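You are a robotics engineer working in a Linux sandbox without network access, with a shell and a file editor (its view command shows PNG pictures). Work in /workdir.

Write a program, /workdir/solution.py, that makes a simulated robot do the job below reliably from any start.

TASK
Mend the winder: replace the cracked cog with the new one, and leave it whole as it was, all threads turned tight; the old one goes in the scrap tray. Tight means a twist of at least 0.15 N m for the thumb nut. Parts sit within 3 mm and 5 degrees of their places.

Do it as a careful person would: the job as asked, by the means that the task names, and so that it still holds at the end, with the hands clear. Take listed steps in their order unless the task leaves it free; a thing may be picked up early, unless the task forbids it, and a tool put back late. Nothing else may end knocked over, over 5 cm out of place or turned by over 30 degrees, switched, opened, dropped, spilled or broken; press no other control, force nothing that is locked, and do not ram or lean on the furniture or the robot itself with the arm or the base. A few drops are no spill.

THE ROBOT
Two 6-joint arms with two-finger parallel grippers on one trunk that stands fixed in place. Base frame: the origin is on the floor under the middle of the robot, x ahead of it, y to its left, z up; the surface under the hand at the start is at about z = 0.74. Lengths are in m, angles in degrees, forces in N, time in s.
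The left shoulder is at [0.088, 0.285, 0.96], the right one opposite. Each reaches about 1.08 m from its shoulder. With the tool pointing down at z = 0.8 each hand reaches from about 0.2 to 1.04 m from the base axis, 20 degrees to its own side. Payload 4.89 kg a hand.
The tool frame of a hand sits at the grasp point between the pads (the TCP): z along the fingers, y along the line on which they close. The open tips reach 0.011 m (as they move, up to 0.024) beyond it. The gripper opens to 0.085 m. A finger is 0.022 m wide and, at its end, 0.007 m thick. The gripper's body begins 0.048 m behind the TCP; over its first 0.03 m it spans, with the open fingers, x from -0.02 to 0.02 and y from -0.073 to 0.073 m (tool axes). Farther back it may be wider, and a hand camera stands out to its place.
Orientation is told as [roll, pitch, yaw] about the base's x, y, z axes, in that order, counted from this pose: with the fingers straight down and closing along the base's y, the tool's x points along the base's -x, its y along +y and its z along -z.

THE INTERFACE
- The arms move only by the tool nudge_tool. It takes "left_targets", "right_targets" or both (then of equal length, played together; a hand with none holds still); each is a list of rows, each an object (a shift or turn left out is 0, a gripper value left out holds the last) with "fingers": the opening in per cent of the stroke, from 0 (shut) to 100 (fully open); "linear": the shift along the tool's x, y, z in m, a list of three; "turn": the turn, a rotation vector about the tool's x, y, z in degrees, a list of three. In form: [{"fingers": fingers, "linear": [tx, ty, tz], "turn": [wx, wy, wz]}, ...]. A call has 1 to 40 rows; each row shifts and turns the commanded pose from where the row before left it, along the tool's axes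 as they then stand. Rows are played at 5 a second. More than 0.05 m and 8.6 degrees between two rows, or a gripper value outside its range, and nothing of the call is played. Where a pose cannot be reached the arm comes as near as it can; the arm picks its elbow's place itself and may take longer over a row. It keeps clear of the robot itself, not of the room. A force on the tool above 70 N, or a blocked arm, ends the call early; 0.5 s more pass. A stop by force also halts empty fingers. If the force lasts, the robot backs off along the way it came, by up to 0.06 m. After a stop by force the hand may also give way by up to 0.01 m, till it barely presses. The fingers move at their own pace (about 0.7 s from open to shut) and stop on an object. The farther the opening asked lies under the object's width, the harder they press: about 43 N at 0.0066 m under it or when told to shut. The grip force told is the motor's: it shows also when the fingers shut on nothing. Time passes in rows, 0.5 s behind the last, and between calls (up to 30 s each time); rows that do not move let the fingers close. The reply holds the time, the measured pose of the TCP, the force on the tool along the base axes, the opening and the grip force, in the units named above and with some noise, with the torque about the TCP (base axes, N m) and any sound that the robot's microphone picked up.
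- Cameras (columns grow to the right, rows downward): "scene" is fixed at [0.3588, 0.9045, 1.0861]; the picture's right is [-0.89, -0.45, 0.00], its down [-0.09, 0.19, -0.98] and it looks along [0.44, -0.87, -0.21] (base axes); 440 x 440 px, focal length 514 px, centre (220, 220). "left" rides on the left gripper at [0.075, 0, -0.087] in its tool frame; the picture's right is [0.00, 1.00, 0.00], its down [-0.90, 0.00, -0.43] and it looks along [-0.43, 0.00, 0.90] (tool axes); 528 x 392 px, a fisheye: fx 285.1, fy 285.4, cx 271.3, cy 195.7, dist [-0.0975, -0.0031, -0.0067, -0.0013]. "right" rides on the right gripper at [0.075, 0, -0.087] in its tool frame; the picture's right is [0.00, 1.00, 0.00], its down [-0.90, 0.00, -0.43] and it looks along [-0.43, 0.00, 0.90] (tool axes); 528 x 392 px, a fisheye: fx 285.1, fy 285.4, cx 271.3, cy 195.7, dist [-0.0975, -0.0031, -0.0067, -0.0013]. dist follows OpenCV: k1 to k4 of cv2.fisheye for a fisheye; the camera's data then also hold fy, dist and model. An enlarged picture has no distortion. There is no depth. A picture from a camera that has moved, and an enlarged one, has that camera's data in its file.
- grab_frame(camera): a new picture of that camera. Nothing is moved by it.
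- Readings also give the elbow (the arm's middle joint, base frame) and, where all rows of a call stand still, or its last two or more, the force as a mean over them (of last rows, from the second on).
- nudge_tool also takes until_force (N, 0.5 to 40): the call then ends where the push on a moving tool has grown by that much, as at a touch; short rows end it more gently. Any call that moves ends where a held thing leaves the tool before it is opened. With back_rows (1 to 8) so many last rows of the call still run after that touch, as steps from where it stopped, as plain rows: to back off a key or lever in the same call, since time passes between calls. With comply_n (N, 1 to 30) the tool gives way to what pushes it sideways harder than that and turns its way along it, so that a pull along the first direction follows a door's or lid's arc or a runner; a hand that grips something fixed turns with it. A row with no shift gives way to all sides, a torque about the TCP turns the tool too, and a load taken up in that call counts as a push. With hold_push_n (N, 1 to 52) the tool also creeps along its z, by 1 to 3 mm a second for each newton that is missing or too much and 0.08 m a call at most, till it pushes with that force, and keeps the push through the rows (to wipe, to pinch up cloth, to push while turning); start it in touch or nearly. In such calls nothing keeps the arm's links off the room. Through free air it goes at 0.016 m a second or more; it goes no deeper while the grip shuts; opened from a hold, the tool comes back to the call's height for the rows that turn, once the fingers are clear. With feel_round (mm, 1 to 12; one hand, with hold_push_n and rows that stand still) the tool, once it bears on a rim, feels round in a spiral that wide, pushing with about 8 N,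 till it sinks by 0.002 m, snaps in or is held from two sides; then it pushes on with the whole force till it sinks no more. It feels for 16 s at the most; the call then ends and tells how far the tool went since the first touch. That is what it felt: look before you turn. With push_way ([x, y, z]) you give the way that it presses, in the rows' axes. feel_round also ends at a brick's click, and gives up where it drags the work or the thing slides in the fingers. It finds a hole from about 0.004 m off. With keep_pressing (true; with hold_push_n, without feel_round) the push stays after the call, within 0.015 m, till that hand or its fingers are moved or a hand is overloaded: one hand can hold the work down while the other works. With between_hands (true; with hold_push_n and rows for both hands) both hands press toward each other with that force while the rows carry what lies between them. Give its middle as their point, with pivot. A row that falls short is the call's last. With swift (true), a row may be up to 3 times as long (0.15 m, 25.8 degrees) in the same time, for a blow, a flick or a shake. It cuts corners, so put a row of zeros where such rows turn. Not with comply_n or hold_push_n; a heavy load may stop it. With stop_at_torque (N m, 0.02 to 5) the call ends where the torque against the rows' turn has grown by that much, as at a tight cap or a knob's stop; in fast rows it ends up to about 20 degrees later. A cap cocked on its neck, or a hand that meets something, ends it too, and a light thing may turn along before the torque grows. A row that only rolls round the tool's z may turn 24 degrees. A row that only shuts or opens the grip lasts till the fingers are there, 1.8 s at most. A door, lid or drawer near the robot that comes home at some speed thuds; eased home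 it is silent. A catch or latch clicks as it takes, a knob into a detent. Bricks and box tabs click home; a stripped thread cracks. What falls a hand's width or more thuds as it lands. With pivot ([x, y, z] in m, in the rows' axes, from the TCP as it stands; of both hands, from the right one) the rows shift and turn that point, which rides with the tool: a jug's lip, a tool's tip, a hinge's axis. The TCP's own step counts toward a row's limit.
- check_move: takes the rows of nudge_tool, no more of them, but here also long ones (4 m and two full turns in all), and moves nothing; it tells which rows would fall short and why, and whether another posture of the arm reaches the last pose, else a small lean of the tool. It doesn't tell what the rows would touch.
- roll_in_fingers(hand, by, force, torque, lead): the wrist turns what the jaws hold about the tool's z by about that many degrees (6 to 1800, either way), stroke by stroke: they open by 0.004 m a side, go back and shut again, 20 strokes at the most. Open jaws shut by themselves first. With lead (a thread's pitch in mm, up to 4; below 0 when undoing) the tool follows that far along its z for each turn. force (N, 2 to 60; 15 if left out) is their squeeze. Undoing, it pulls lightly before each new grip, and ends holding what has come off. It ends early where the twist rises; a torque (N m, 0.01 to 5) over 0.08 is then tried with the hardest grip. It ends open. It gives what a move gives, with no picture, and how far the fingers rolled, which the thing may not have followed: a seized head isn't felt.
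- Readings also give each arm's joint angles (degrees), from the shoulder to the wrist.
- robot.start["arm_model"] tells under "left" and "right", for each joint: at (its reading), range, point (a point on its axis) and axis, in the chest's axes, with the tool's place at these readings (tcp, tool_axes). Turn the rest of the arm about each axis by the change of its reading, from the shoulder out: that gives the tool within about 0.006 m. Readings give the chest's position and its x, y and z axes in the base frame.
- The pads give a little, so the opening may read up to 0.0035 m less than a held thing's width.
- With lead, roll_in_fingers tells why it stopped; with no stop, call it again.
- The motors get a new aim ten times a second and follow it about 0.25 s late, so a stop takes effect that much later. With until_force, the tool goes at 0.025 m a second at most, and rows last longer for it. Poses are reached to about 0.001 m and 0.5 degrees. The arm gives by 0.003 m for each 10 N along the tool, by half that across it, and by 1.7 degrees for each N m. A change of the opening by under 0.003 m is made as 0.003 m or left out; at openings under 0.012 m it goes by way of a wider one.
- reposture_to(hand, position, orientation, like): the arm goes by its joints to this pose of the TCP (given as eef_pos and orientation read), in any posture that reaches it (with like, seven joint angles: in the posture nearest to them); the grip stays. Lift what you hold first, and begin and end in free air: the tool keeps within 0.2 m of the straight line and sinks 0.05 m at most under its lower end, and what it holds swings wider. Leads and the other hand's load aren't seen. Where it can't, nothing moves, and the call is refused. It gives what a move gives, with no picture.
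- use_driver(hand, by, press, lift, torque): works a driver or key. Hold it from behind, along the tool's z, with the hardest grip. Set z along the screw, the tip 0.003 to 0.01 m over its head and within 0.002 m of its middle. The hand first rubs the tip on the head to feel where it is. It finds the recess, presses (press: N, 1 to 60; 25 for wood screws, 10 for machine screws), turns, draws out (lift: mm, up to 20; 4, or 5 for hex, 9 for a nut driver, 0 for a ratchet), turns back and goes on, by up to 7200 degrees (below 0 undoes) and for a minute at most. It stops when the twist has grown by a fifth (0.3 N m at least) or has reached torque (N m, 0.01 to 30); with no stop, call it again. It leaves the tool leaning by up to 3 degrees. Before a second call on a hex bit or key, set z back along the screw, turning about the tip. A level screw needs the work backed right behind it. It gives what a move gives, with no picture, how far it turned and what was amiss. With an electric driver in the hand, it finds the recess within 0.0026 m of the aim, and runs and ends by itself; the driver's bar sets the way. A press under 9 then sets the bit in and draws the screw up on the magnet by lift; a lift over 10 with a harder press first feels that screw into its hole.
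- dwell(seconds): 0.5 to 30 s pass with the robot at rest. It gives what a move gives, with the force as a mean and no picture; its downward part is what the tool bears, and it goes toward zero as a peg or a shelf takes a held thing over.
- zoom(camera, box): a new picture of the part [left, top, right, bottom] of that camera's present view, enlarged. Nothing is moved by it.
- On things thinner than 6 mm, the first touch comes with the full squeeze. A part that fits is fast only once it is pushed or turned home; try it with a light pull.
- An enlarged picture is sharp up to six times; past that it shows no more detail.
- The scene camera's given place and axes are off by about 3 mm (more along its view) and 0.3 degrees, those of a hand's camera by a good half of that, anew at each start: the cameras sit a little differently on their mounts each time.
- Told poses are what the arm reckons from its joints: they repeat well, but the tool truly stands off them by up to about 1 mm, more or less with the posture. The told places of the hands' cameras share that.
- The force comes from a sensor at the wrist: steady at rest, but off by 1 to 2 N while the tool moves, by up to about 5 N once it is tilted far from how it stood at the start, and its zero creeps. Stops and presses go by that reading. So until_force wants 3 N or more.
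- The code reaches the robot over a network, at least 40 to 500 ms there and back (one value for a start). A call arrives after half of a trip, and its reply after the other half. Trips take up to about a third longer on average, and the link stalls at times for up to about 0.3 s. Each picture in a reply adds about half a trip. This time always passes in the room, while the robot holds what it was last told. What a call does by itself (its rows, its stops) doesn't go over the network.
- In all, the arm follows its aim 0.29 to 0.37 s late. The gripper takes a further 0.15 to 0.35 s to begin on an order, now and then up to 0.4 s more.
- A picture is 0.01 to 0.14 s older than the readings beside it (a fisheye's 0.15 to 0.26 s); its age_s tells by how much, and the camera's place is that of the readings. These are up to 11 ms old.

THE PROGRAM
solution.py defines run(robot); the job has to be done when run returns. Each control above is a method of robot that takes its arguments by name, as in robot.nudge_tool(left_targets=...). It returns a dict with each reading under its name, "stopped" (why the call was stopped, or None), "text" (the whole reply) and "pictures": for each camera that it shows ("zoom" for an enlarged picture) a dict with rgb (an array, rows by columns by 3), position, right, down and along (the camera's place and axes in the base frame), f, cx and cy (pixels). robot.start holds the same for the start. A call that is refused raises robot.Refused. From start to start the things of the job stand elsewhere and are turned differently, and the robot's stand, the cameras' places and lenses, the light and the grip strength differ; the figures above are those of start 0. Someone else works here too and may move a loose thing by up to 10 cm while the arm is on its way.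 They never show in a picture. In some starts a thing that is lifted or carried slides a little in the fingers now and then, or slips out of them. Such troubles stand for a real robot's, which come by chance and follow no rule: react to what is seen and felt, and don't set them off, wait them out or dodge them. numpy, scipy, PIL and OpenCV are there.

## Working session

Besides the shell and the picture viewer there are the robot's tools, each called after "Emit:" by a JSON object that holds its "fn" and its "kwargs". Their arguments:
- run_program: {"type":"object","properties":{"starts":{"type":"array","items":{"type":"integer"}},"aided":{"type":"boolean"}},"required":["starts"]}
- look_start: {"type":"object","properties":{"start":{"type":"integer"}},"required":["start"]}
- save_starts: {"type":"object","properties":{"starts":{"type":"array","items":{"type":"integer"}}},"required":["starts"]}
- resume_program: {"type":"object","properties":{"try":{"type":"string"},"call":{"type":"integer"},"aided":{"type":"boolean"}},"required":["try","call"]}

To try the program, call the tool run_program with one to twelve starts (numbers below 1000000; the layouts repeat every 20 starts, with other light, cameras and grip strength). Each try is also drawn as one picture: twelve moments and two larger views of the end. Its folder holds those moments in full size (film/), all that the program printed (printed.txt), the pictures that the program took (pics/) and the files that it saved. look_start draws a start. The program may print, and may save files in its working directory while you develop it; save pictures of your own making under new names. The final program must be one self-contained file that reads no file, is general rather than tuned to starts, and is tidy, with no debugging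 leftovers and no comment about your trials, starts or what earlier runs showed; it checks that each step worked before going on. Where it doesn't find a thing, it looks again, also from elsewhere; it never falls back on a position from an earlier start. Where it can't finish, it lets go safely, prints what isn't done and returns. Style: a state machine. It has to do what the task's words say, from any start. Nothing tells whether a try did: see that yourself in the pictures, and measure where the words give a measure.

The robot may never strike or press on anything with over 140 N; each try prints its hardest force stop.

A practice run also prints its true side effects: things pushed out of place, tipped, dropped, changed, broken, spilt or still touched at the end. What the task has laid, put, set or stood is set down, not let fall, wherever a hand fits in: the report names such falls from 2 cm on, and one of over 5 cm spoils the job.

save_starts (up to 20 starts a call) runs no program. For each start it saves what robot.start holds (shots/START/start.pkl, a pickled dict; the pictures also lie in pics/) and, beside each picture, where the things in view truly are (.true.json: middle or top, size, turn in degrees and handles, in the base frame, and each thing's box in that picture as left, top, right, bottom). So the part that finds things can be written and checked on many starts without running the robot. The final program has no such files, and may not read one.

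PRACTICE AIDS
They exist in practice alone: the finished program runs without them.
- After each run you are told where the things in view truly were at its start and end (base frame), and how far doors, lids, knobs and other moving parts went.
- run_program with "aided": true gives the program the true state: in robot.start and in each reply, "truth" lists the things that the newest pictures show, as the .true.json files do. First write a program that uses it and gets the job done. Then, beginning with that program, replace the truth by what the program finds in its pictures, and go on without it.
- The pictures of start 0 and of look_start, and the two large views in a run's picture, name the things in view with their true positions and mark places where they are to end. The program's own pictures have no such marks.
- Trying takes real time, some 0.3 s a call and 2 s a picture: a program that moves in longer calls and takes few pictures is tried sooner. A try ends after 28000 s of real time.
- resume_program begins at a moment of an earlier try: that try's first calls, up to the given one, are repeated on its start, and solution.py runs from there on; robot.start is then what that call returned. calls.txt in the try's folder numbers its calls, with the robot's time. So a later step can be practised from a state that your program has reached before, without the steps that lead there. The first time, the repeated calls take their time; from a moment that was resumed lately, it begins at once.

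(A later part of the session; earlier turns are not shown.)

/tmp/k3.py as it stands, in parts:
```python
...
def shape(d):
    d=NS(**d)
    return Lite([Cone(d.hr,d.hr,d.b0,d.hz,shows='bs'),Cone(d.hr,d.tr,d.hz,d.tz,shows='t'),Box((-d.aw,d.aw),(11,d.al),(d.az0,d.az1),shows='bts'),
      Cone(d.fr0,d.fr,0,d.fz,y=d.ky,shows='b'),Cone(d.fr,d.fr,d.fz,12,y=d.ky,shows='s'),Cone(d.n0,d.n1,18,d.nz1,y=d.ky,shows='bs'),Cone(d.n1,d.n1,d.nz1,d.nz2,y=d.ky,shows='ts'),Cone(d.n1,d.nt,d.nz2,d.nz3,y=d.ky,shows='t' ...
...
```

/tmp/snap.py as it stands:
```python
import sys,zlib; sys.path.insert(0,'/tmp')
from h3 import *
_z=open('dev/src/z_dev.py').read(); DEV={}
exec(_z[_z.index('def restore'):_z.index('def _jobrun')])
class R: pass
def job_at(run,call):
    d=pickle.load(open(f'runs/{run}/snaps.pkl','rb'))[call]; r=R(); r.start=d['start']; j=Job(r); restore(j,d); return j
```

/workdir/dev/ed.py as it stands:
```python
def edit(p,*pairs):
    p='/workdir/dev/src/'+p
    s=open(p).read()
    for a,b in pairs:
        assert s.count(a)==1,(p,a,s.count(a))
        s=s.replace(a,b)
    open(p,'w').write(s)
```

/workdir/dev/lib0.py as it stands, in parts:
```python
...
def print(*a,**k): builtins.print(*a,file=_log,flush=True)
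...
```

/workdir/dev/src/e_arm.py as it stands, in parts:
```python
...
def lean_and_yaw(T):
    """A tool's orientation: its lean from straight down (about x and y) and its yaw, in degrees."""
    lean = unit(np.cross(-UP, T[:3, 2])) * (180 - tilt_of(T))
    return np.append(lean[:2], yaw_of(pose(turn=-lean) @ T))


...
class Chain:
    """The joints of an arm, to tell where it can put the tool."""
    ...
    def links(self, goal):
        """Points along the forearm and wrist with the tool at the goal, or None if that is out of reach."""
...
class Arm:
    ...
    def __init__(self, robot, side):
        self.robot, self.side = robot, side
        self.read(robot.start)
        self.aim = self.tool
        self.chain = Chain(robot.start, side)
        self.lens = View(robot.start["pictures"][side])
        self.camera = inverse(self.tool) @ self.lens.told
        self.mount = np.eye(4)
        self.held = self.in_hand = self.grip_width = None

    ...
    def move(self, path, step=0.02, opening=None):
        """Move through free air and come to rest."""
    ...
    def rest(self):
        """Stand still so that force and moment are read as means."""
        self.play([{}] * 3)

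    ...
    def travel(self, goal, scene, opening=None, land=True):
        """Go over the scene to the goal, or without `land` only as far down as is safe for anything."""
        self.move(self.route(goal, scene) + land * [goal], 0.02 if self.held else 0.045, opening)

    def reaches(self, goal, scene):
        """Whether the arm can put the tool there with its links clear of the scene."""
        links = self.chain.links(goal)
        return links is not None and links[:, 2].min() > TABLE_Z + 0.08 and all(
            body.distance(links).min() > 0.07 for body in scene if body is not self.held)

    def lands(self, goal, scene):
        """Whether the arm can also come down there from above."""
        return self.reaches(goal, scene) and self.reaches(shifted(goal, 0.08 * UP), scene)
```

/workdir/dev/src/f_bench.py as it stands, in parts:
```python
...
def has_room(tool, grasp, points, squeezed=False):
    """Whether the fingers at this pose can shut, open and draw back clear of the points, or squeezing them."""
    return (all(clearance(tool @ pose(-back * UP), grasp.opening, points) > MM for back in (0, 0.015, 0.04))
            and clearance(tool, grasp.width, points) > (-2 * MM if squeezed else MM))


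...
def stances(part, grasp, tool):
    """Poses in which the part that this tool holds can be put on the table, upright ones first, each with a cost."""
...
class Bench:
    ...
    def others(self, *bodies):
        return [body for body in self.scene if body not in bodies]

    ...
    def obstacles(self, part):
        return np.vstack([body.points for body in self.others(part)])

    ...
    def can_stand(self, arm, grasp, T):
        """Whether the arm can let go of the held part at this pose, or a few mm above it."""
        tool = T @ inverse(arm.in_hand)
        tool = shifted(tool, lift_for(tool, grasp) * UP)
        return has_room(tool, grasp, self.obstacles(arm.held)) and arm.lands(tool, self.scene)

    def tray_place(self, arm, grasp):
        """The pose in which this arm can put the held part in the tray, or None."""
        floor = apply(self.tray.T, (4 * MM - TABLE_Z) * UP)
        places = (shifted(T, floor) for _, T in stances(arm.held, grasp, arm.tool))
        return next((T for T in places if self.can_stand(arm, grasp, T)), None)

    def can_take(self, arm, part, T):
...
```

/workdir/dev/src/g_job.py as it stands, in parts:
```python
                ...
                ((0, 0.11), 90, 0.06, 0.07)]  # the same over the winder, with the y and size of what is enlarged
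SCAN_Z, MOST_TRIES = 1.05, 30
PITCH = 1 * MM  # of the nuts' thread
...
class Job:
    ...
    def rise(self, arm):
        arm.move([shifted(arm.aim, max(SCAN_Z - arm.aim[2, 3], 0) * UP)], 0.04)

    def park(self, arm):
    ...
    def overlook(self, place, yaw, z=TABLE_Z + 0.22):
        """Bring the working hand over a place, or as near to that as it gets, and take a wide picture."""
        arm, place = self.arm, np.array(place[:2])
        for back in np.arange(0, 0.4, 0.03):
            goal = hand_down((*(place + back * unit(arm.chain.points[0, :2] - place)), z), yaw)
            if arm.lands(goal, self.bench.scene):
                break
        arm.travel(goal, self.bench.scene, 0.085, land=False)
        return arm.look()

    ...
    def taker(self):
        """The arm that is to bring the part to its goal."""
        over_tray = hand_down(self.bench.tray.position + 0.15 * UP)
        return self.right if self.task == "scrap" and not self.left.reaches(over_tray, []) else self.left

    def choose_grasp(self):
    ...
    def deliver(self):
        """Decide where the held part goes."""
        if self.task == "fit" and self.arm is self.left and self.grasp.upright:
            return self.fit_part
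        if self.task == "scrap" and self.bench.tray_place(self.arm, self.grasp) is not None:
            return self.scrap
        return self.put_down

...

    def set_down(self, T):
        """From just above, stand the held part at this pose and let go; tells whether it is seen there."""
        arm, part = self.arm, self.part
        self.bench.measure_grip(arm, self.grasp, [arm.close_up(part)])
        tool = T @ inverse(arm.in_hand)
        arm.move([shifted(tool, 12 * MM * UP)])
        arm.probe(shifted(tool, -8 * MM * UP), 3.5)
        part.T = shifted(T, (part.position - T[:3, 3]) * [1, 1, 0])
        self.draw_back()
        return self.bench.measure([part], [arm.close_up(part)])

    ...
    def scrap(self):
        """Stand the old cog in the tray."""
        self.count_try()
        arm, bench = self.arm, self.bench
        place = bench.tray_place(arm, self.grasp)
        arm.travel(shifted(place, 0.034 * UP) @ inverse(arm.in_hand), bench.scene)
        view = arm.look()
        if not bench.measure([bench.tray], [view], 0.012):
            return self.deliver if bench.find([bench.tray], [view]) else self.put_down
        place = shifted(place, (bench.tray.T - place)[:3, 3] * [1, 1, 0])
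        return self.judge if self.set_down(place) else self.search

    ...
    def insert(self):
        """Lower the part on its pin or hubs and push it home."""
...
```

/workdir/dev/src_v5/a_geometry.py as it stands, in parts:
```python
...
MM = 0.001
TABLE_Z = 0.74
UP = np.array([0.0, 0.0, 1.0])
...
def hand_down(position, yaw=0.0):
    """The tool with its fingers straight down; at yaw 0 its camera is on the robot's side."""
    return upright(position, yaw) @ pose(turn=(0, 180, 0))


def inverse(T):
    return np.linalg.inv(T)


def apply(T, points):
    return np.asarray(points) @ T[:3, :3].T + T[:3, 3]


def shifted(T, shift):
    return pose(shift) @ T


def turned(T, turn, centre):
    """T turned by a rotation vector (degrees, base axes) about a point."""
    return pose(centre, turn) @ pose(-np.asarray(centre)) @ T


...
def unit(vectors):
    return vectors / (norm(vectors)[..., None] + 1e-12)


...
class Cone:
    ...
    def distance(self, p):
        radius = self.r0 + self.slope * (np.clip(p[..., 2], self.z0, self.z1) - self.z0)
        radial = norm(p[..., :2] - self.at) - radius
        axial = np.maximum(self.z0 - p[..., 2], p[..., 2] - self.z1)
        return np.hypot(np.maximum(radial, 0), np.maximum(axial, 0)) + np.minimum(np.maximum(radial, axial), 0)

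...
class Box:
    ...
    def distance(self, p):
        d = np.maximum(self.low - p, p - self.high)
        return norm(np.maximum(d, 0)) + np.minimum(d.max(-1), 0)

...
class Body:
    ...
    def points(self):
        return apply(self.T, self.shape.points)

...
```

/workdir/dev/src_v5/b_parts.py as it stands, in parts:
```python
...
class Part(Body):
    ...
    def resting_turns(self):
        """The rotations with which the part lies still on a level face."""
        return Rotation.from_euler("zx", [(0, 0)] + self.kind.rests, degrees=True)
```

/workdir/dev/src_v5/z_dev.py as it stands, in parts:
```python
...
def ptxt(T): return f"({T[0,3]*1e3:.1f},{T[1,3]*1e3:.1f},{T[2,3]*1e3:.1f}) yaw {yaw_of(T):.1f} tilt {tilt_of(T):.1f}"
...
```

```bash
cd /workdir; head -14 runs/030_start54/log.txt | cut -c1-200; tail -32 runs/030_start54/log.txt | cut -c1-200; grep -B22 -A6 DROPPED runs/030_start47/log.txt | cut -c1-220
```

```text
[#0 t0] survey None None right tries 0
      play#8 5  tool [ 710.5  -16.  1050.4] yaw -0.1 e [0.36 0.6  0.44] F [-1.  -0.4  0.4] M [ 0.04 -0.15  0.  ] w 85.1   
    find winder p001,p002,p003,p004 True [0.47] (749.9,259.0,740.0) yaw 0.1 tilt 0.0 4.9s
    find leaflet p001,p002,p003,p004 True [0.88, 0.53] (843.7,264.6,744.0) yaw -0.3 tilt 60.0 2.7s
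    find tray p001,p002,p003,p004 True [0.54, 0.31, 0.26, 0.27] (912.7,-111.3,740.0) yaw -78.9 tilt 0.0 2.4s
      play#12 5  tool [ 749.9  259.1 1000.4] yaw 0.5 e [-0.01  0.13  0.41] F [ 0.  -0.4 -0.5] M [0.07 0.   0.  ] w 85.1   
    missing p005 [] [0.61, 0.64] 0.1s
    spots new cog p001,p002,p003,p004 [[689.0, -101.0, 766.0], [897.0, 54.0, 794.0], [959.0, 60.0, 764.0], [894.0, 54.0, 761.0], [896.0, 46.0, 837.0], [1028.0, -621.0, 806.0], [1063.0, -691.0, 765.0]]
    identify new cog p012,p014,p016 spot [ 689.39 -100.57  765.86] True [0.79, 0.74, 0.7, 0.68] rate [0.69] (689.4,-97.7,740.0) yaw 27.8 tilt 0.0 mid [689.4  -97.68 761.  ] seated False TRUE [689. -98
[#31 t63] next_step None None left tries 0
[#31 t63] locate take off crank left tries 0
    grasp left True ((0, 0, 9), True, array([  0.  ,  -0.  , -90.31])) 0.0s
    missing p018 [] [0.6] 0.1s
    grasp left True ((0, 0, 9), True, array([  0.  ,  -0.  , -90.31])) 0.0s
[#252 t499] deliver scrap old cog right tries 4
[#252 t499] put_down scrap old cog right tries 4
    grasp right True ((0, 0, 31), True, array([ 0., -0., -0.])) 0.4s
    place (0.0,-195.0,0.0) yaw -0.1 tilt 0.0 0.4s
      play#253 4  tool [748.8  65.1 798.2] yaw -0.2 e [-0.23  0.07  0.06] F [ 0.3  0.3 -0.6] M [-0.05  0.09  0.  ] w 17.9   
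    grip p060 True [0.64, 0.55, 0.68, 0.37, 0.55, 0.77, 0.42] off (-0.8,1.6,1.4) yaw 0.1 tilt 0.2 0.6s
      play#256 10 {'until_force': 3.5} tool [749.8  63.2 784.3] yaw -0.2 e [0. 0. 0.] F [0.  0.6 0.6] M [-0.07  0.05  0.  ] w 17.9 stopped in row 8 (  the force on the tool changed 
    measure old cog p061 True [0.88] (749.7,64.5,740.0) yaw 0.0 tilt 0.0 0.2s
[#259 t508] locate scrap old cog right tries 4
    grasp right True ((0, 0, 31), True, array([ 0., -0., -0.])) 0.2s
    measure old cog p063 True [0.63, 0.73, 0.38, 0.88] (749.1,64.5,740.0) yaw -0.0 tilt 0.0 0.3s
    missing p062 [] [0.44] 0.5s
    grasp right True ((0, 0, 31), True, array([ 0., -0.,  0.])) 0.3s
    measure old cog p064 True [0.85] (749.9,64.7,740.0) yaw -0.1 tilt 0.0 0.4s
[#264 t515] take scrap old cog right tries 5
      play#266 6 {'until_force': 6} tool [749.8  64.5 784.2] yaw 0.3 e [-0.1  -0.13  0.24] F [0.2 0.2 0.3] M [-0.01  0.05  0.  ] w 38.1   
[#268 t521] lift scrap old cog right tries 5
      play#269 4 {'until_force': 8} tool [750.   64.9 795.7] yaw 0.3 e [ 0.17  0.41 -0.38] F [ 0.   0.2 -0.5] M [-0.04  0.01 -0.01] w 17.9   
[#269 t522] deliver scrap old cog right tries 5
[#269 t522] put_down scrap old cog right tries 5
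    grasp right True ((0, 0, 31), True, array([ 0., -0., -0.])) 0.3s
    place (0.0,-195.0,0.0) yaw 0.6 tilt 0.0 0.4s
      play#270 4  tool [749.2  65.5 798.6] yaw 0.3 e [0.38 0.42 0.22] F [ 0.4 -0.1 -0.3] M [ 0.03  0.09 -0.03] w 17.9   
    grip p065 True [0.7, 0.58, 0.67, 0.39, 0.59, 0.52, 0.49] off (0.4,1.3,-0.4) yaw -0.4 tilt 0.5 0.5s
      play#273 10 {'until_force': 3.5} tool [747.9  64.  784.4] yaw 0.8 e [0. 0. 0.] F [0.4 0.8 0.2] M [-0.1   0.07  0.  ] w 17.9 stopped in row 9 (  the force on the tool changed 
    measure old cog p066 True [0.87] (747.8,65.5,740.0) yaw 0.4 tilt 0.0 0.3s
[#276 t531] locate scrap old cog right tries 5
    grasp right True ((0, 0, 31), True, array([ 0., -0., -0.])) 0.3s
    missing p067 [] [0.61, 0.77, 0.41, 0.46] 0.1s
    grasp right True ((0, 0, 31), True, array([ 0., -0., -0.])) 0.2s
    measure old cog p068 True [0.84] (748.0,65.6,740.0) yaw 0.4 tilt 0.0 0.2s
[#280 t538] take scrap old cog right tries 6
    measure winder p070,p071 True [0.71] (699.7,60.8,740.0) yaw -0.0 tilt 0.0 0.4s
    grip p071 True [0.81, 0.6, 0.57, 0.54, 0.42, 0.78, 0.41] off (-0.0,0.8,-0.1) yaw 0.9 tilt 0.1 0.6s
[#279 t659] insert fit new cog left tries 4
      play#280 16 {'until_force': 5} tool [699.5  11.8 808.3] yaw -3.8 e [-0.18  0.21  1.16] F [-0.5 -0.2  3. ] M [0.12 0.02 0.02] w 17.6   
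      play#281 10 {'until_force': 8} tool [699.5  11.8 808.3] yaw -3.9 e [0. 0. 0.] F [ 0.  -0.1  1.5] M [0.06 0.01 0.01] w 17.6 stopped in row 6 ( the force on the tool changed  
[#283 t668] check_seat fit new cog left tries 4
    measure winder p072,p073 True [0.69] (699.4,60.7,740.0) yaw -0.0 tilt 0.0 0.5s
    measure new cog p073 True [0.89] (699.7,12.1,764.0) yaw -0.9 tilt 0.0 0.1s
[#285 t668] judge fit new cog left tries 4
[#285 t668] step_done fit new cog left tries 4
[#285 t668] next_step fit new cog left tries 4
[#285 t668] locate fit cover left tries 0
    grasp left True ((0, 0, 4.5), True, array([  0.  ,  -0.  , -89.92])) 0.2s
    missing p074 [] [0.62, 0.89, 0.87] 0.1s
    grasp left True ((0, 0, 4.5), True, array([  0.  ,  -0.  , -89.92])) 0.2s
    measure cover p075 True [0.98] (700.1,346.0,740.0) yaw 0.1 tilt 0.0 0.2s
[#289 t678] take fit cover left tries 1
      play#294 4 {'until_force': 6} tool [700.3 345.7 763.7] yaw -90.0 e [ 0.28 -0.27  0.48] F [ 0.  -0.3  0.5] M [ 0.04 -0.01  0.02] w 68.4   
[#299 t695] lift fit cover left tries 1
      play#300 4 {'until_force': 8} tool [700.1 345.6 775.2] yaw -89.5 e [-0.34 -0.22  0.17] F [ 0.2 -0.2 -1.1] M [ 0.04  0.02 -0.01] w 48.0   
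[#300 t697] deliver fit cover left tries 1
[#300 t697] fit_part fit cover left tries 1
   DROPPED the cover was dropped (699.8,75.7,820.5) yaw 0.1 tilt 0.4
[#301 t702] recover fit cover left tries 2
[#303 t706] search fit cover left tries 2
    spots cover p076,p077,p078 [[713.0, 121.0, 779.0], [521.0, 89.0, 797.0], [797.0, -242.0, 856.0], [677.0, -62.0, 847.0]] TRUE [711. 122. 778.] yaw -19.0 tilt 2 z [0.772, 0.783] 4.8s
    identify cover p079,p081,p083 spot [712.89 121.25 778.54] True [0.9, 0.9, 0.9, 0.9] rate [0.84] (711.5,122.3,773.6) yaw 70.8 tilt 1.1 mid [711.5  122.34 778.05] seated False TRUE [711. 122. 778.] yaw -19.0 tilt 2 z [
[#318 t739] judge fit cover left tries 3
[#318 t739] locate fit cover left tries 3
--
      play#427 5  tool [698.5 -46.3 811.2] yaw 4.6 e [ 0.1  0.5 -0.1] F [-1.4  2.1  0.2] M [0.24 0.11 0.18] w 23.2   
      play#428 5  tool [698.5 -46.3 811.2] yaw 2.7 e [ 0.1  0.5 -0.1] F [-2.6  1.8  0.8] M [-0.04  0.06  0.16] w 23.2   
      play#429 5  tool [698.5 -46.2 811.1] yaw 0.3 e [ 0.1  0.6 -0.2] F [-0.6  1.3  1.9] M [-0.15  0.17  0.23] w 23.2   
      play#430 5  tool [698.5 -46.3 811.1] yaw -1.4 e [ 0.1  0.5 -0.2] F [-1.8  3.1  1.3] M [0.11 0.21 0.25] w 23.2   
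      play#431 5  tool [698.5 -46.3 811.1] yaw -3.3 e [ 0.1  0.5 -0.2] F [-2.6  1.4  1.3] M [0.02 0.23 0.28] w 23.2   
[#433 t1028] check_seat fit right nut left tries 2
    measure winder p099,p100 True [0.74] (698.8,60.7,740.0) yaw -0.3 tilt 0.0 0.5s
    measure right nut p100 True [0.92] (698.7,-46.1,785.0) yaw -0.3 tilt 0.0 0.1s
[#435 t1028] judge fit right nut left tries 2
[#435 t1028] step_done fit right nut left tries 2
[#435 t1028] next_step fit right nut left tries 2
[#435 t1028] locate fit left nut left tries 0
    grasp left True ((0, 0, 6), True, array([ 0., -0., 90.])) 0.2s
    missing p101 [] [0.8, 0.82] 0.1s
    grasp left True ((0, 0, 6), True, array([ 0., -0., 90.])) 0.1s
    measure left nut p102 True [0.85] (580.1,195.5,740.0) yaw -179.7 tilt 0.0 0.2s
[#439 t1038] take fit left nut left tries 1
      play#444 4 {'until_force': 6} tool [580.1 195.7 766.4] yaw 90.0 e [-0.02  0.18  0.36] F [ 0.6 -0.7  0.7] M [0.1  0.07 0.02] w 44.8   
[#447 t1052] lift fit left nut left tries 1
      play#448 4 {'until_force': 8} tool [580.3 195.5 778.4] yaw 90.0 e [ 0.28 -0.12  0.24] F [ 0.  -0.5 -0.3] M [ 0.07 -0.02 -0.01] w 24.8   
[#448 t1053] deliver fit left nut left tries 1
[#448 t1053] fit_part fit left nut left tries 1
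   DROPPED the left nut was dropped (613.2,191.4,772.6) yaw -179.7 tilt 0.1
[#449 t1056] recover fit left nut left tries 2
[#451 t1059] search fit left nut left tries 2
    spots left nut p103,p104,p105 [[589.0, 195.0, 748.0], [596.0, 111.0, 752.0], [477.0, 428.0, 753.0], [725.0, 192.0, 754.0], [482.0, 412.0, 776.0], [470.0, 443.0, 745.0]] TRUE [588. 195. 745.] yaw 78.0 tilt 0 z [0.74, 
    identify left nut p106,p108,p110 spot [589.21 194.88 747.82] True [0.92, 0.92, 0.92, 0.9] rate [1.14] (588.2,194.6,740.0) yaw 46.9 tilt 0.0 mid [588.2  194.61 744.75] seated False TRUE [588. 195. 745.] yaw 78.0 tilt 
[#466 t1097] judge fit left nut left tries 3
[#466 t1097] locate fit left nut left tries 3
```

```bash
cd /workdir; cat > /tmp/k11.py <<'EOF'
import sys; sys.path.insert(0,'/tmp')
from snap import *
j=job_at('030_start54',269); b,arm,g,p=j.bench,j.arm,j.grasp,j.part
print([(x.name,ptxt(x.T)) for x in b.scene], arm.side, arm.held)
floor = apply(b.tray.T, (4 * MM - TABLE_Z) * UP)
for c,T in stances(p,g,arm.tool):
    T=shifted(T,floor); tool=T@inverse(arm.in_hand)
    L=[arm.chain.links(shifted(tool,h*UP)) for h in (0,.08)]
    print(f'{c:.2f}',ptxt(T),lean_and_yaw(tool),has_room(tool,g,b.obstacles(p)),[None if l is None else (round(l[:,2].min(),3),min((round(x.distance(l).min(),3),x.name) for x in b.scene if x is not p)) for l in L], j.left.reaches(tool,b.scene), [x.name for x in b.others(p) if not has_room(tool,g,x.points)])
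EOF
python3 /tmp/k11.py; grep -n "scrap" runs/030_start54/log.txt | head -12
```

```text
[('winder', '(750.3,260.0,740.0) yaw -0.4 tilt 0.0'), ('gear', '(750.5,290.0,764.0) yaw -0.4 tilt 0.0'), ('crank', '(629.6,291.2,740.0) yaw -0.1 tilt 0.0'), ('core', '(615.2,214.6,740.0) yaw -0.3 tilt 0.0'), ('left nut', '(630.7,397.1,740.0) yaw 179.5 tilt 0.0'), ('right nut', '(629.8,127.0,740.0) yaw 179.6 tilt 0.0'), ('cover', '(751.6,545.6,740.0) yaw -0.8 tilt 0.0'), ('old cog', '(750.2,65.1,751.3) yaw 0.2 tilt 0.3'), ('leaflet', '(843.7,264.6,744.0) yaw -0.3 tilt 60.0'), ('tray', '(912.7,-111.3,740.0) yaw -78.9 tilt 0.0'), ('new cog', '(689.4,-97.7,740.0) yaw 27.8 tilt 0.0')] right <h3.Part object at 0x7f33d6f8af90>
0.00 (912.7,-111.3,744.0) yaw 0.2 tilt 0.0 [ 0.  -0.   0.3] True [(np.float64(1.03), (np.float64(0.257), 'leaflet')), None] False []
0.03 (912.7,-111.3,744.0) yaw 30.2 tilt 0.0 [ 0.  -0.  30.3] True [(np.float64(1.03), (np.float64(0.257), 'leaflet')), None] False []
0.03 (912.7,-111.3,744.0) yaw -29.8 tilt 0.0 [  0.   -0.  -29.7] True [(np.float64(1.03), (np.float64(0.257), 'leaflet')), None] False []
0.06 (912.7,-111.3,744.0) yaw 60.2 tilt 0.0 [ 0.  -0.  60.3] True [(np.float64(1.03), (np.float64(0.257), 'leaflet')), None] False []
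0.06 (912.7,-111.3,744.0) yaw -59.8 tilt 0.0 [  0.   -0.  -59.7] True [(np.float64(1.03), (np.float64(0.257), 'leaflet')), None] False []
0.09 (912.7,-111.3,744.0) yaw 90.2 tilt 0.0 [ 0.  -0.  90.3] True [(np.float64(1.03), (np.float64(0.257), 'leaflet')), None] False []
0.09 (912.7,-111.3,744.0) yaw -89.8 tilt 0.0 [  0.   -0.  -89.7] True [(np.float64(1.03), (np.float64(0.257), 'leaflet')), None] False []
0.12 (912.7,-111.3,744.0) yaw 120.2 tilt 0.0 [  0.   -0.  120.3] True [(np.float64(1.03), (np.float64(0.257), 'leaflet')), None] False []
0.12 (912.7,-111.3,744.0) yaw -119.8 tilt 0.0 [   0.    -0.  -119.7] True [(np.float64(1.03), (np.float64(0.257), 'leaflet')), None] False []
125:[#186 t393] locate scrap old cog left tries 0
131:[#191 t400] take scrap old cog left tries 1
133:[#195 t407] lift scrap old cog left tries 1
135:[#196 t410] deliver scrap old cog left tries 1
136:[#196 t410] put_down scrap old cog left tries 1
142:[#203 t421] locate scrap old cog left tries 1
147:[#209 t439] take scrap old cog right tries 2
149:[#213 t446] lift scrap old cog right tries 2
151:[#214 t447] deliver scrap old cog right tries 2
152:[#214 t447] put_down scrap old cog right tries 2
159:[#221 t456] locate scrap old cog right tries 2
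165:[#226 t463] take scrap old cog right tries 3
```

```bash
cd /workdir; python3 - <<'EOF'
import glob,subprocess,os
L=[l.split() for l in open('runs/029_start47/calls.txt')]
calls=[int(l[0]) for l in L if l[3] in('grab_frame','zoom')]
F=[f for f in sorted(glob.glob('runs/029_start47/pics/*.png')) if not os.path.basename(f).startswith('000')]
print(len(calls),len(F)); m=dict(zip(calls,F))
sel=[m[c] for c in (332,352,359,383,391,404,408,426,430,445,449,475,482,503,510,518)]
print(sel)
import cv2,numpy as np
ims=[cv2.putText(cv2.resize(cv2.imread(f),(320,320)),os.path.basename(f)[:3]+' c'+str(c),(4,18),0,.6,(255,0,0),2) for f,c in zip(sel,(332,352,359,383,391,404,408,426,430,445,449,475,482,503,510,518))]
cv2.imwrite('/tmp/m.png',np.vstack([np.hstack(ims[i:i+4]) for i in range(0,16,4)]))
EOF
```

```text
175 175
['runs/029_start47/pics/378_zoom.png', 'runs/029_start47/pics/399_zoom.png', 'runs/029_start47/pics/407_zoom.png', 'runs/029_start47/pics/432_zoom.png', 'runs/029_start47/pics/440_zoom.png', 'runs/029_start47/pics/454_zoom.png', 'runs/029_start47/pics/458_zoom.png', 'runs/029_start47/pics/477_zoom.png', 'runs/029_start47/pics/481_zoom.png', 'runs/029_start47/pics/496_zoom.png', 'runs/029_start47/pics/500_zoom.png', 'runs/029_start47/pics/527_zoom.png', 'runs/029_start47/pics/535_zoom.png', 'runs/029_start47/pics/556_zoom.png', 'runs/029_start47/pics/564_zoom.png', 'runs/029_start47/pics/572_zoom.png']
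```

View /tmp/m.png

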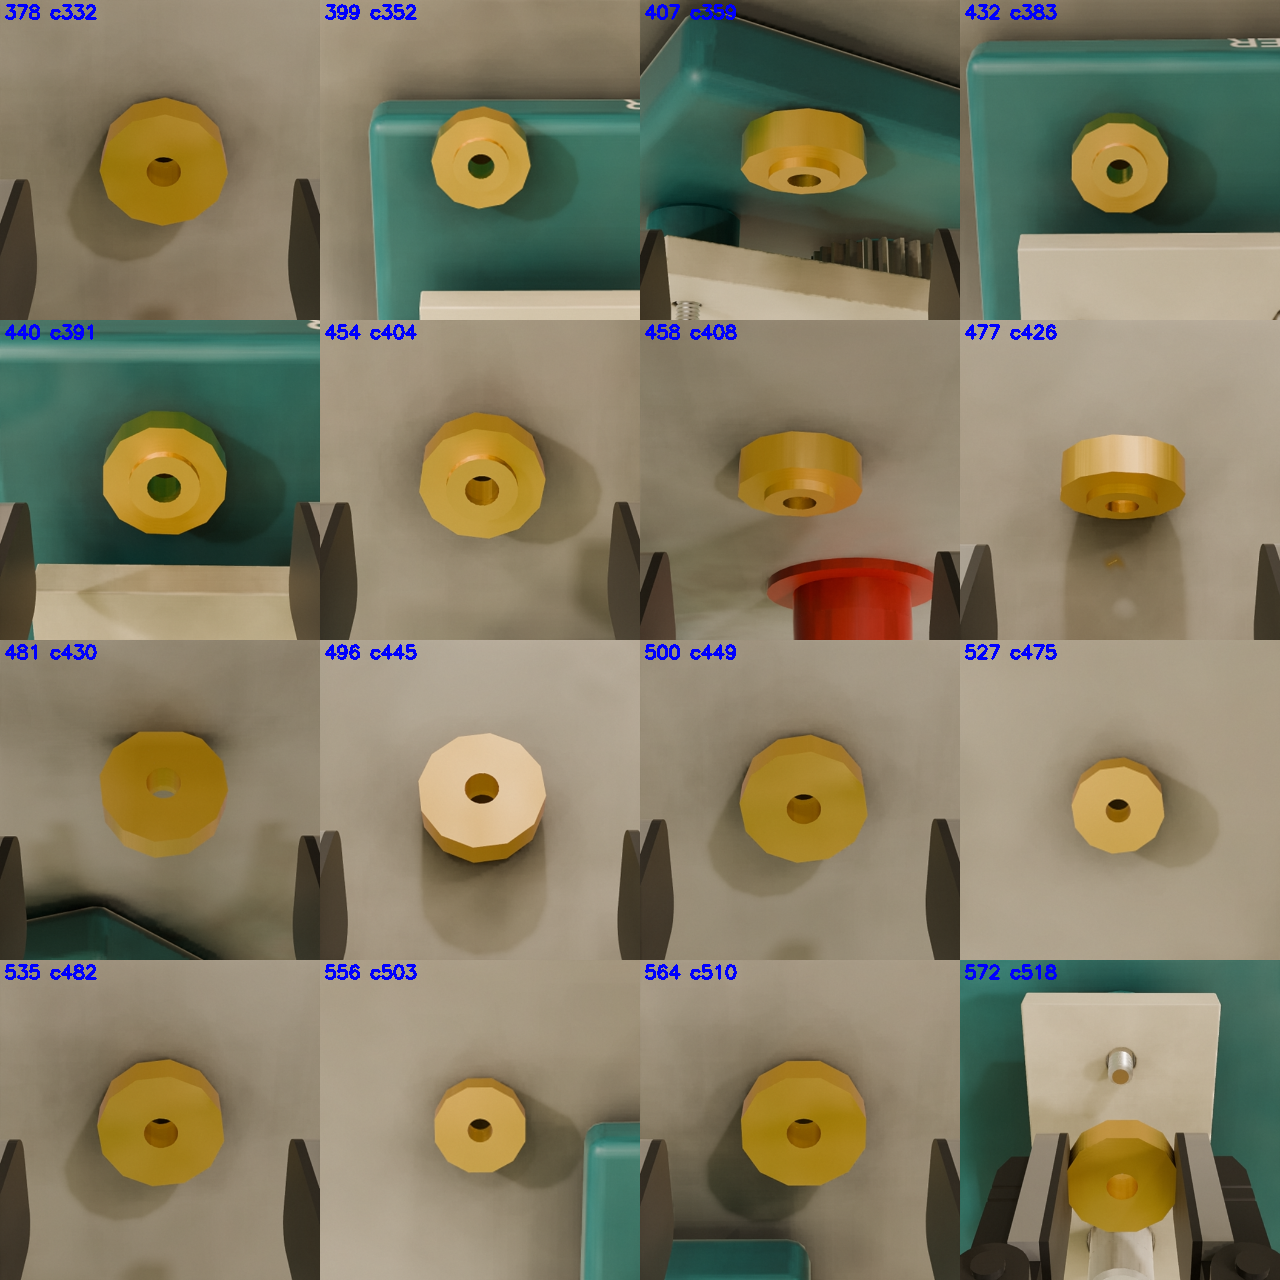

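```bash
cd /workdir; cat > /tmp/e6.py <<'EOF'
import sys; sys.path.insert(0,'dev')
from ed import edit
edit('b_parts.py',
('''        return Rotation.from_euler("zx", [(0, 0)] + self.kind.rests, degrees=True)
''','''        return Rotation.from_euler("zx", [(0, 0)] + self.kind.rests, degrees=True)

    def tipped(self, rest, turn):
        """A resting pose, tipped by this turn so that the part still just touches what it lay on."""
        T = turned(rest, turn, rest[:3, 3])
        return shifted(T, ((self.shape.points @ rest[2, :3]).min() - (self.shape.points @ T[2, :3]).min()) * UP)
'''))
edit('f_bench.py',
('''    def tray_place(self, arm, grasp):
        """The pose in which this arm can put the held part in the tray, or None."""
        floor = apply(self.tray.T, (4 * MM - TABLE_Z) * UP)
        places = (shifted(T, floor) for _, T in stances(arm.held, grasp, arm.tool))
        return next((T for T in places if self.can_stand(arm, grasp, T)), None)
''','''    def tray_place(self, arm, grasp, leans):
        """The held part's pose in the tray and the turn by which the arm has to tip it to get there; or None."""
        part, floor = arm.held, apply(self.tray.T, (4 * MM - TABLE_Z) * UP)
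        axis = unit(np.cross(self.tray.position - arm.shoulder, UP))
        for lean, (_, T) in product(leans, stances(part, grasp, arm.tool)):
            if self.can_stand(arm, grasp, part.tipped(shifted(T, floor), lean * axis)):
                return shifted(T, floor), lean * axis
        return None
'''))
edit('e_arm.py',
('''        self.chain = Chain(robot.start, side)
''','''        self.chain = Chain(robot.start, side)
        self.shoulder = self.chain.points[0]
'''),
('''        return self.reaches(goal, scene) and self.reaches(shifted(goal, 0.08 * UP), scene)
''','''        return self.reaches(goal, scene) and self.reaches(shifted(goal, 0.08 * UP), scene)

    def nearest(self, goal, scene):
        """The goal, drawn back towards the shoulder as far as is needed to get there."""
        way = unit((self.shoulder - goal[:3, 3]) * [1, 1, 0])
        goals = (shifted(goal, back * way) for back in np.arange(0, 0.4, 0.03))
        return next((T for T in goals if self.lands(T, scene)), goal)
'''))
edit('g_job.py',
("SCAN_Z, MOST_TRIES = 1.05, 30","SCAN_Z, MOST_TRIES = 1.05, 50"),
('''        arm.move([shifted(arm.aim, max(SCAN_Z - arm.aim[2, 3], 0) * UP)], 0.04)
''','''        above = shifted(arm.aim, max(SCAN_Z - arm.aim[2, 3], 0) * UP)
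        arm.travel(arm.nearest(above, []), self.bench.scene, land=False)
'''),
('''        arm, place = self.arm, np.array(place[:2])
        for back in np.arange(0, 0.4, 0.03):
            goal = hand_down((*(place + back * unit(arm.chain.points[0, :2] - place)), z), yaw)
            if arm.lands(goal, self.bench.scene):
                break
        arm.travel(goal, self.bench.scene, 0.085, land=False)
''','''        arm, scene = self.arm, self.bench.scene
        arm.travel(arm.nearest(hand_down((*place[:2], z), yaw), scene), scene, 0.085, land=False)
'''),
('''        over_tray = hand_down(self.bench.tray.position + 0.15 * UP)
        return self.right if self.task == "scrap" and not self.left.reaches(over_tray, []) else self.left
''','''        tray = self.bench.tray.position
        if self.task == "scrap" and tray[1] < 0 and not self.left.reaches(hand_down(tray + 0.15 * UP), []):
            return self.right
        return self.left

    def tray_place(self):
        """How the held part goes in the tray.  Only the arm that is best placed leans out to a far one."""
        return self.bench.tray_place(self.arm, self.grasp, (0, 15, 30) if self.arm is self.taker() else (0,))
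'''),
('''self.bench.tray_place(self.arm, self.grasp) is not None:''','''self.tray_place():'''),
('''    def set_down(self, T):
''','''    def set_down(self, T, lean=(0, 0, 0)):
'''),
('''        tool = T @ inverse(arm.in_hand)
        arm.move([shifted(tool, 12 * MM * UP)])
''','''        tool = part.tipped(T, lean) @ inverse(arm.in_hand)
        arm.move([shifted(tool, 12 * MM * UP)])
'''),
('''        place = bench.tray_place(arm, self.grasp)
        arm.travel(shifted(place, 0.034 * UP) @ inverse(arm.in_hand), bench.scene)
''','''        place, lean = self.tray_place()
        arm.travel(shifted(self.part.tipped(place, lean), 0.034 * UP) @ inverse(arm.in_hand), bench.scene)
'''),
("self.judge if self.set_down(place) else","self.judge if self.set_down(place, lean) else"))
EOF
python3 /tmp/e6.py; cat > /tmp/k12.py <<'EOF'
import sys; sys.path.insert(0,'/tmp')
from snap import *
j=job_at('030_start54',269); b,arm,g,p=j.bench,j.arm,j.grasp,j.part
T0=b.tray.T
for dx in (-.03,0,.03,.06,.1,.14,.18):
    b.tray.T=shifted(T0,(dx,0,0)); t=time.time(); r=j.tray_place(); print(dx,r and (r[1],lean_and_yaw(p.tipped(*r)@inverse(arm.in_hand)),ptxt(p.tipped(*r))),f'{time.time()-t:.1f}')
for z in (.79,.8,.87,.96,1.05,1.13):
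    print(z,max(r for r in np.arange(.6,1,.005) if arm.reaches(hand_down((.088+r,-.285,z)),[])))
print(arm.chain.limits)
EOF
python3 /tmp/k12.py
```

```text
-0.03 (array([ 0., -0.,  0.]), array([ 0. , -0. ,  0.3]), '(882.7,-111.3,744.0) yaw 0.2 tilt 0.0') 0.0
0 (array([  5.11, -14.1 ,   0.  ]), array([  5.11, -14.1 ,   0.3 ]), '(912.7,-111.3,748.8) yaw 0.8 tilt 15.0') 0.1
0.03 (array([  4.95, -14.16,   0.  ]), array([  4.95, -14.16,   0.3 ]), '(942.7,-111.3,748.8) yaw 0.8 tilt 15.0') 0.1
0.06 (array([  4.81, -14.21,   0.  ]), array([  4.81, -14.21,   0.3 ]), '(972.7,-111.3,748.8) yaw 0.8 tilt 15.0') 0.1
0.1 (array([  9.25, -28.54,   0.  ]), array([  9.25, -28.54,   0.3 ]), '(1012.7,-111.3,753.3) yaw 2.5 tilt 30.0') 0.2
0.14 (array([  8.91, -28.65,   0.  ]), array([  8.91, -28.65,   0.3 ]), '(1052.7,-111.3,753.3) yaw 2.4 tilt 30.0') 0.2
0.18 None 0.2
0.79 0.8750000000000002
0.8 0.8750000000000002
0.87 0.8650000000000002
0.96 0.8400000000000002
1.05 0.8050000000000002
1.13 0.7650000000000001
[[-179.27  132.73]
 [ -96.36   82.64]
 [ -68.49   65.51]
 [-151.9   159.1 ]
 [-245.97   66.03]
 [-184.32  137.68]]
```

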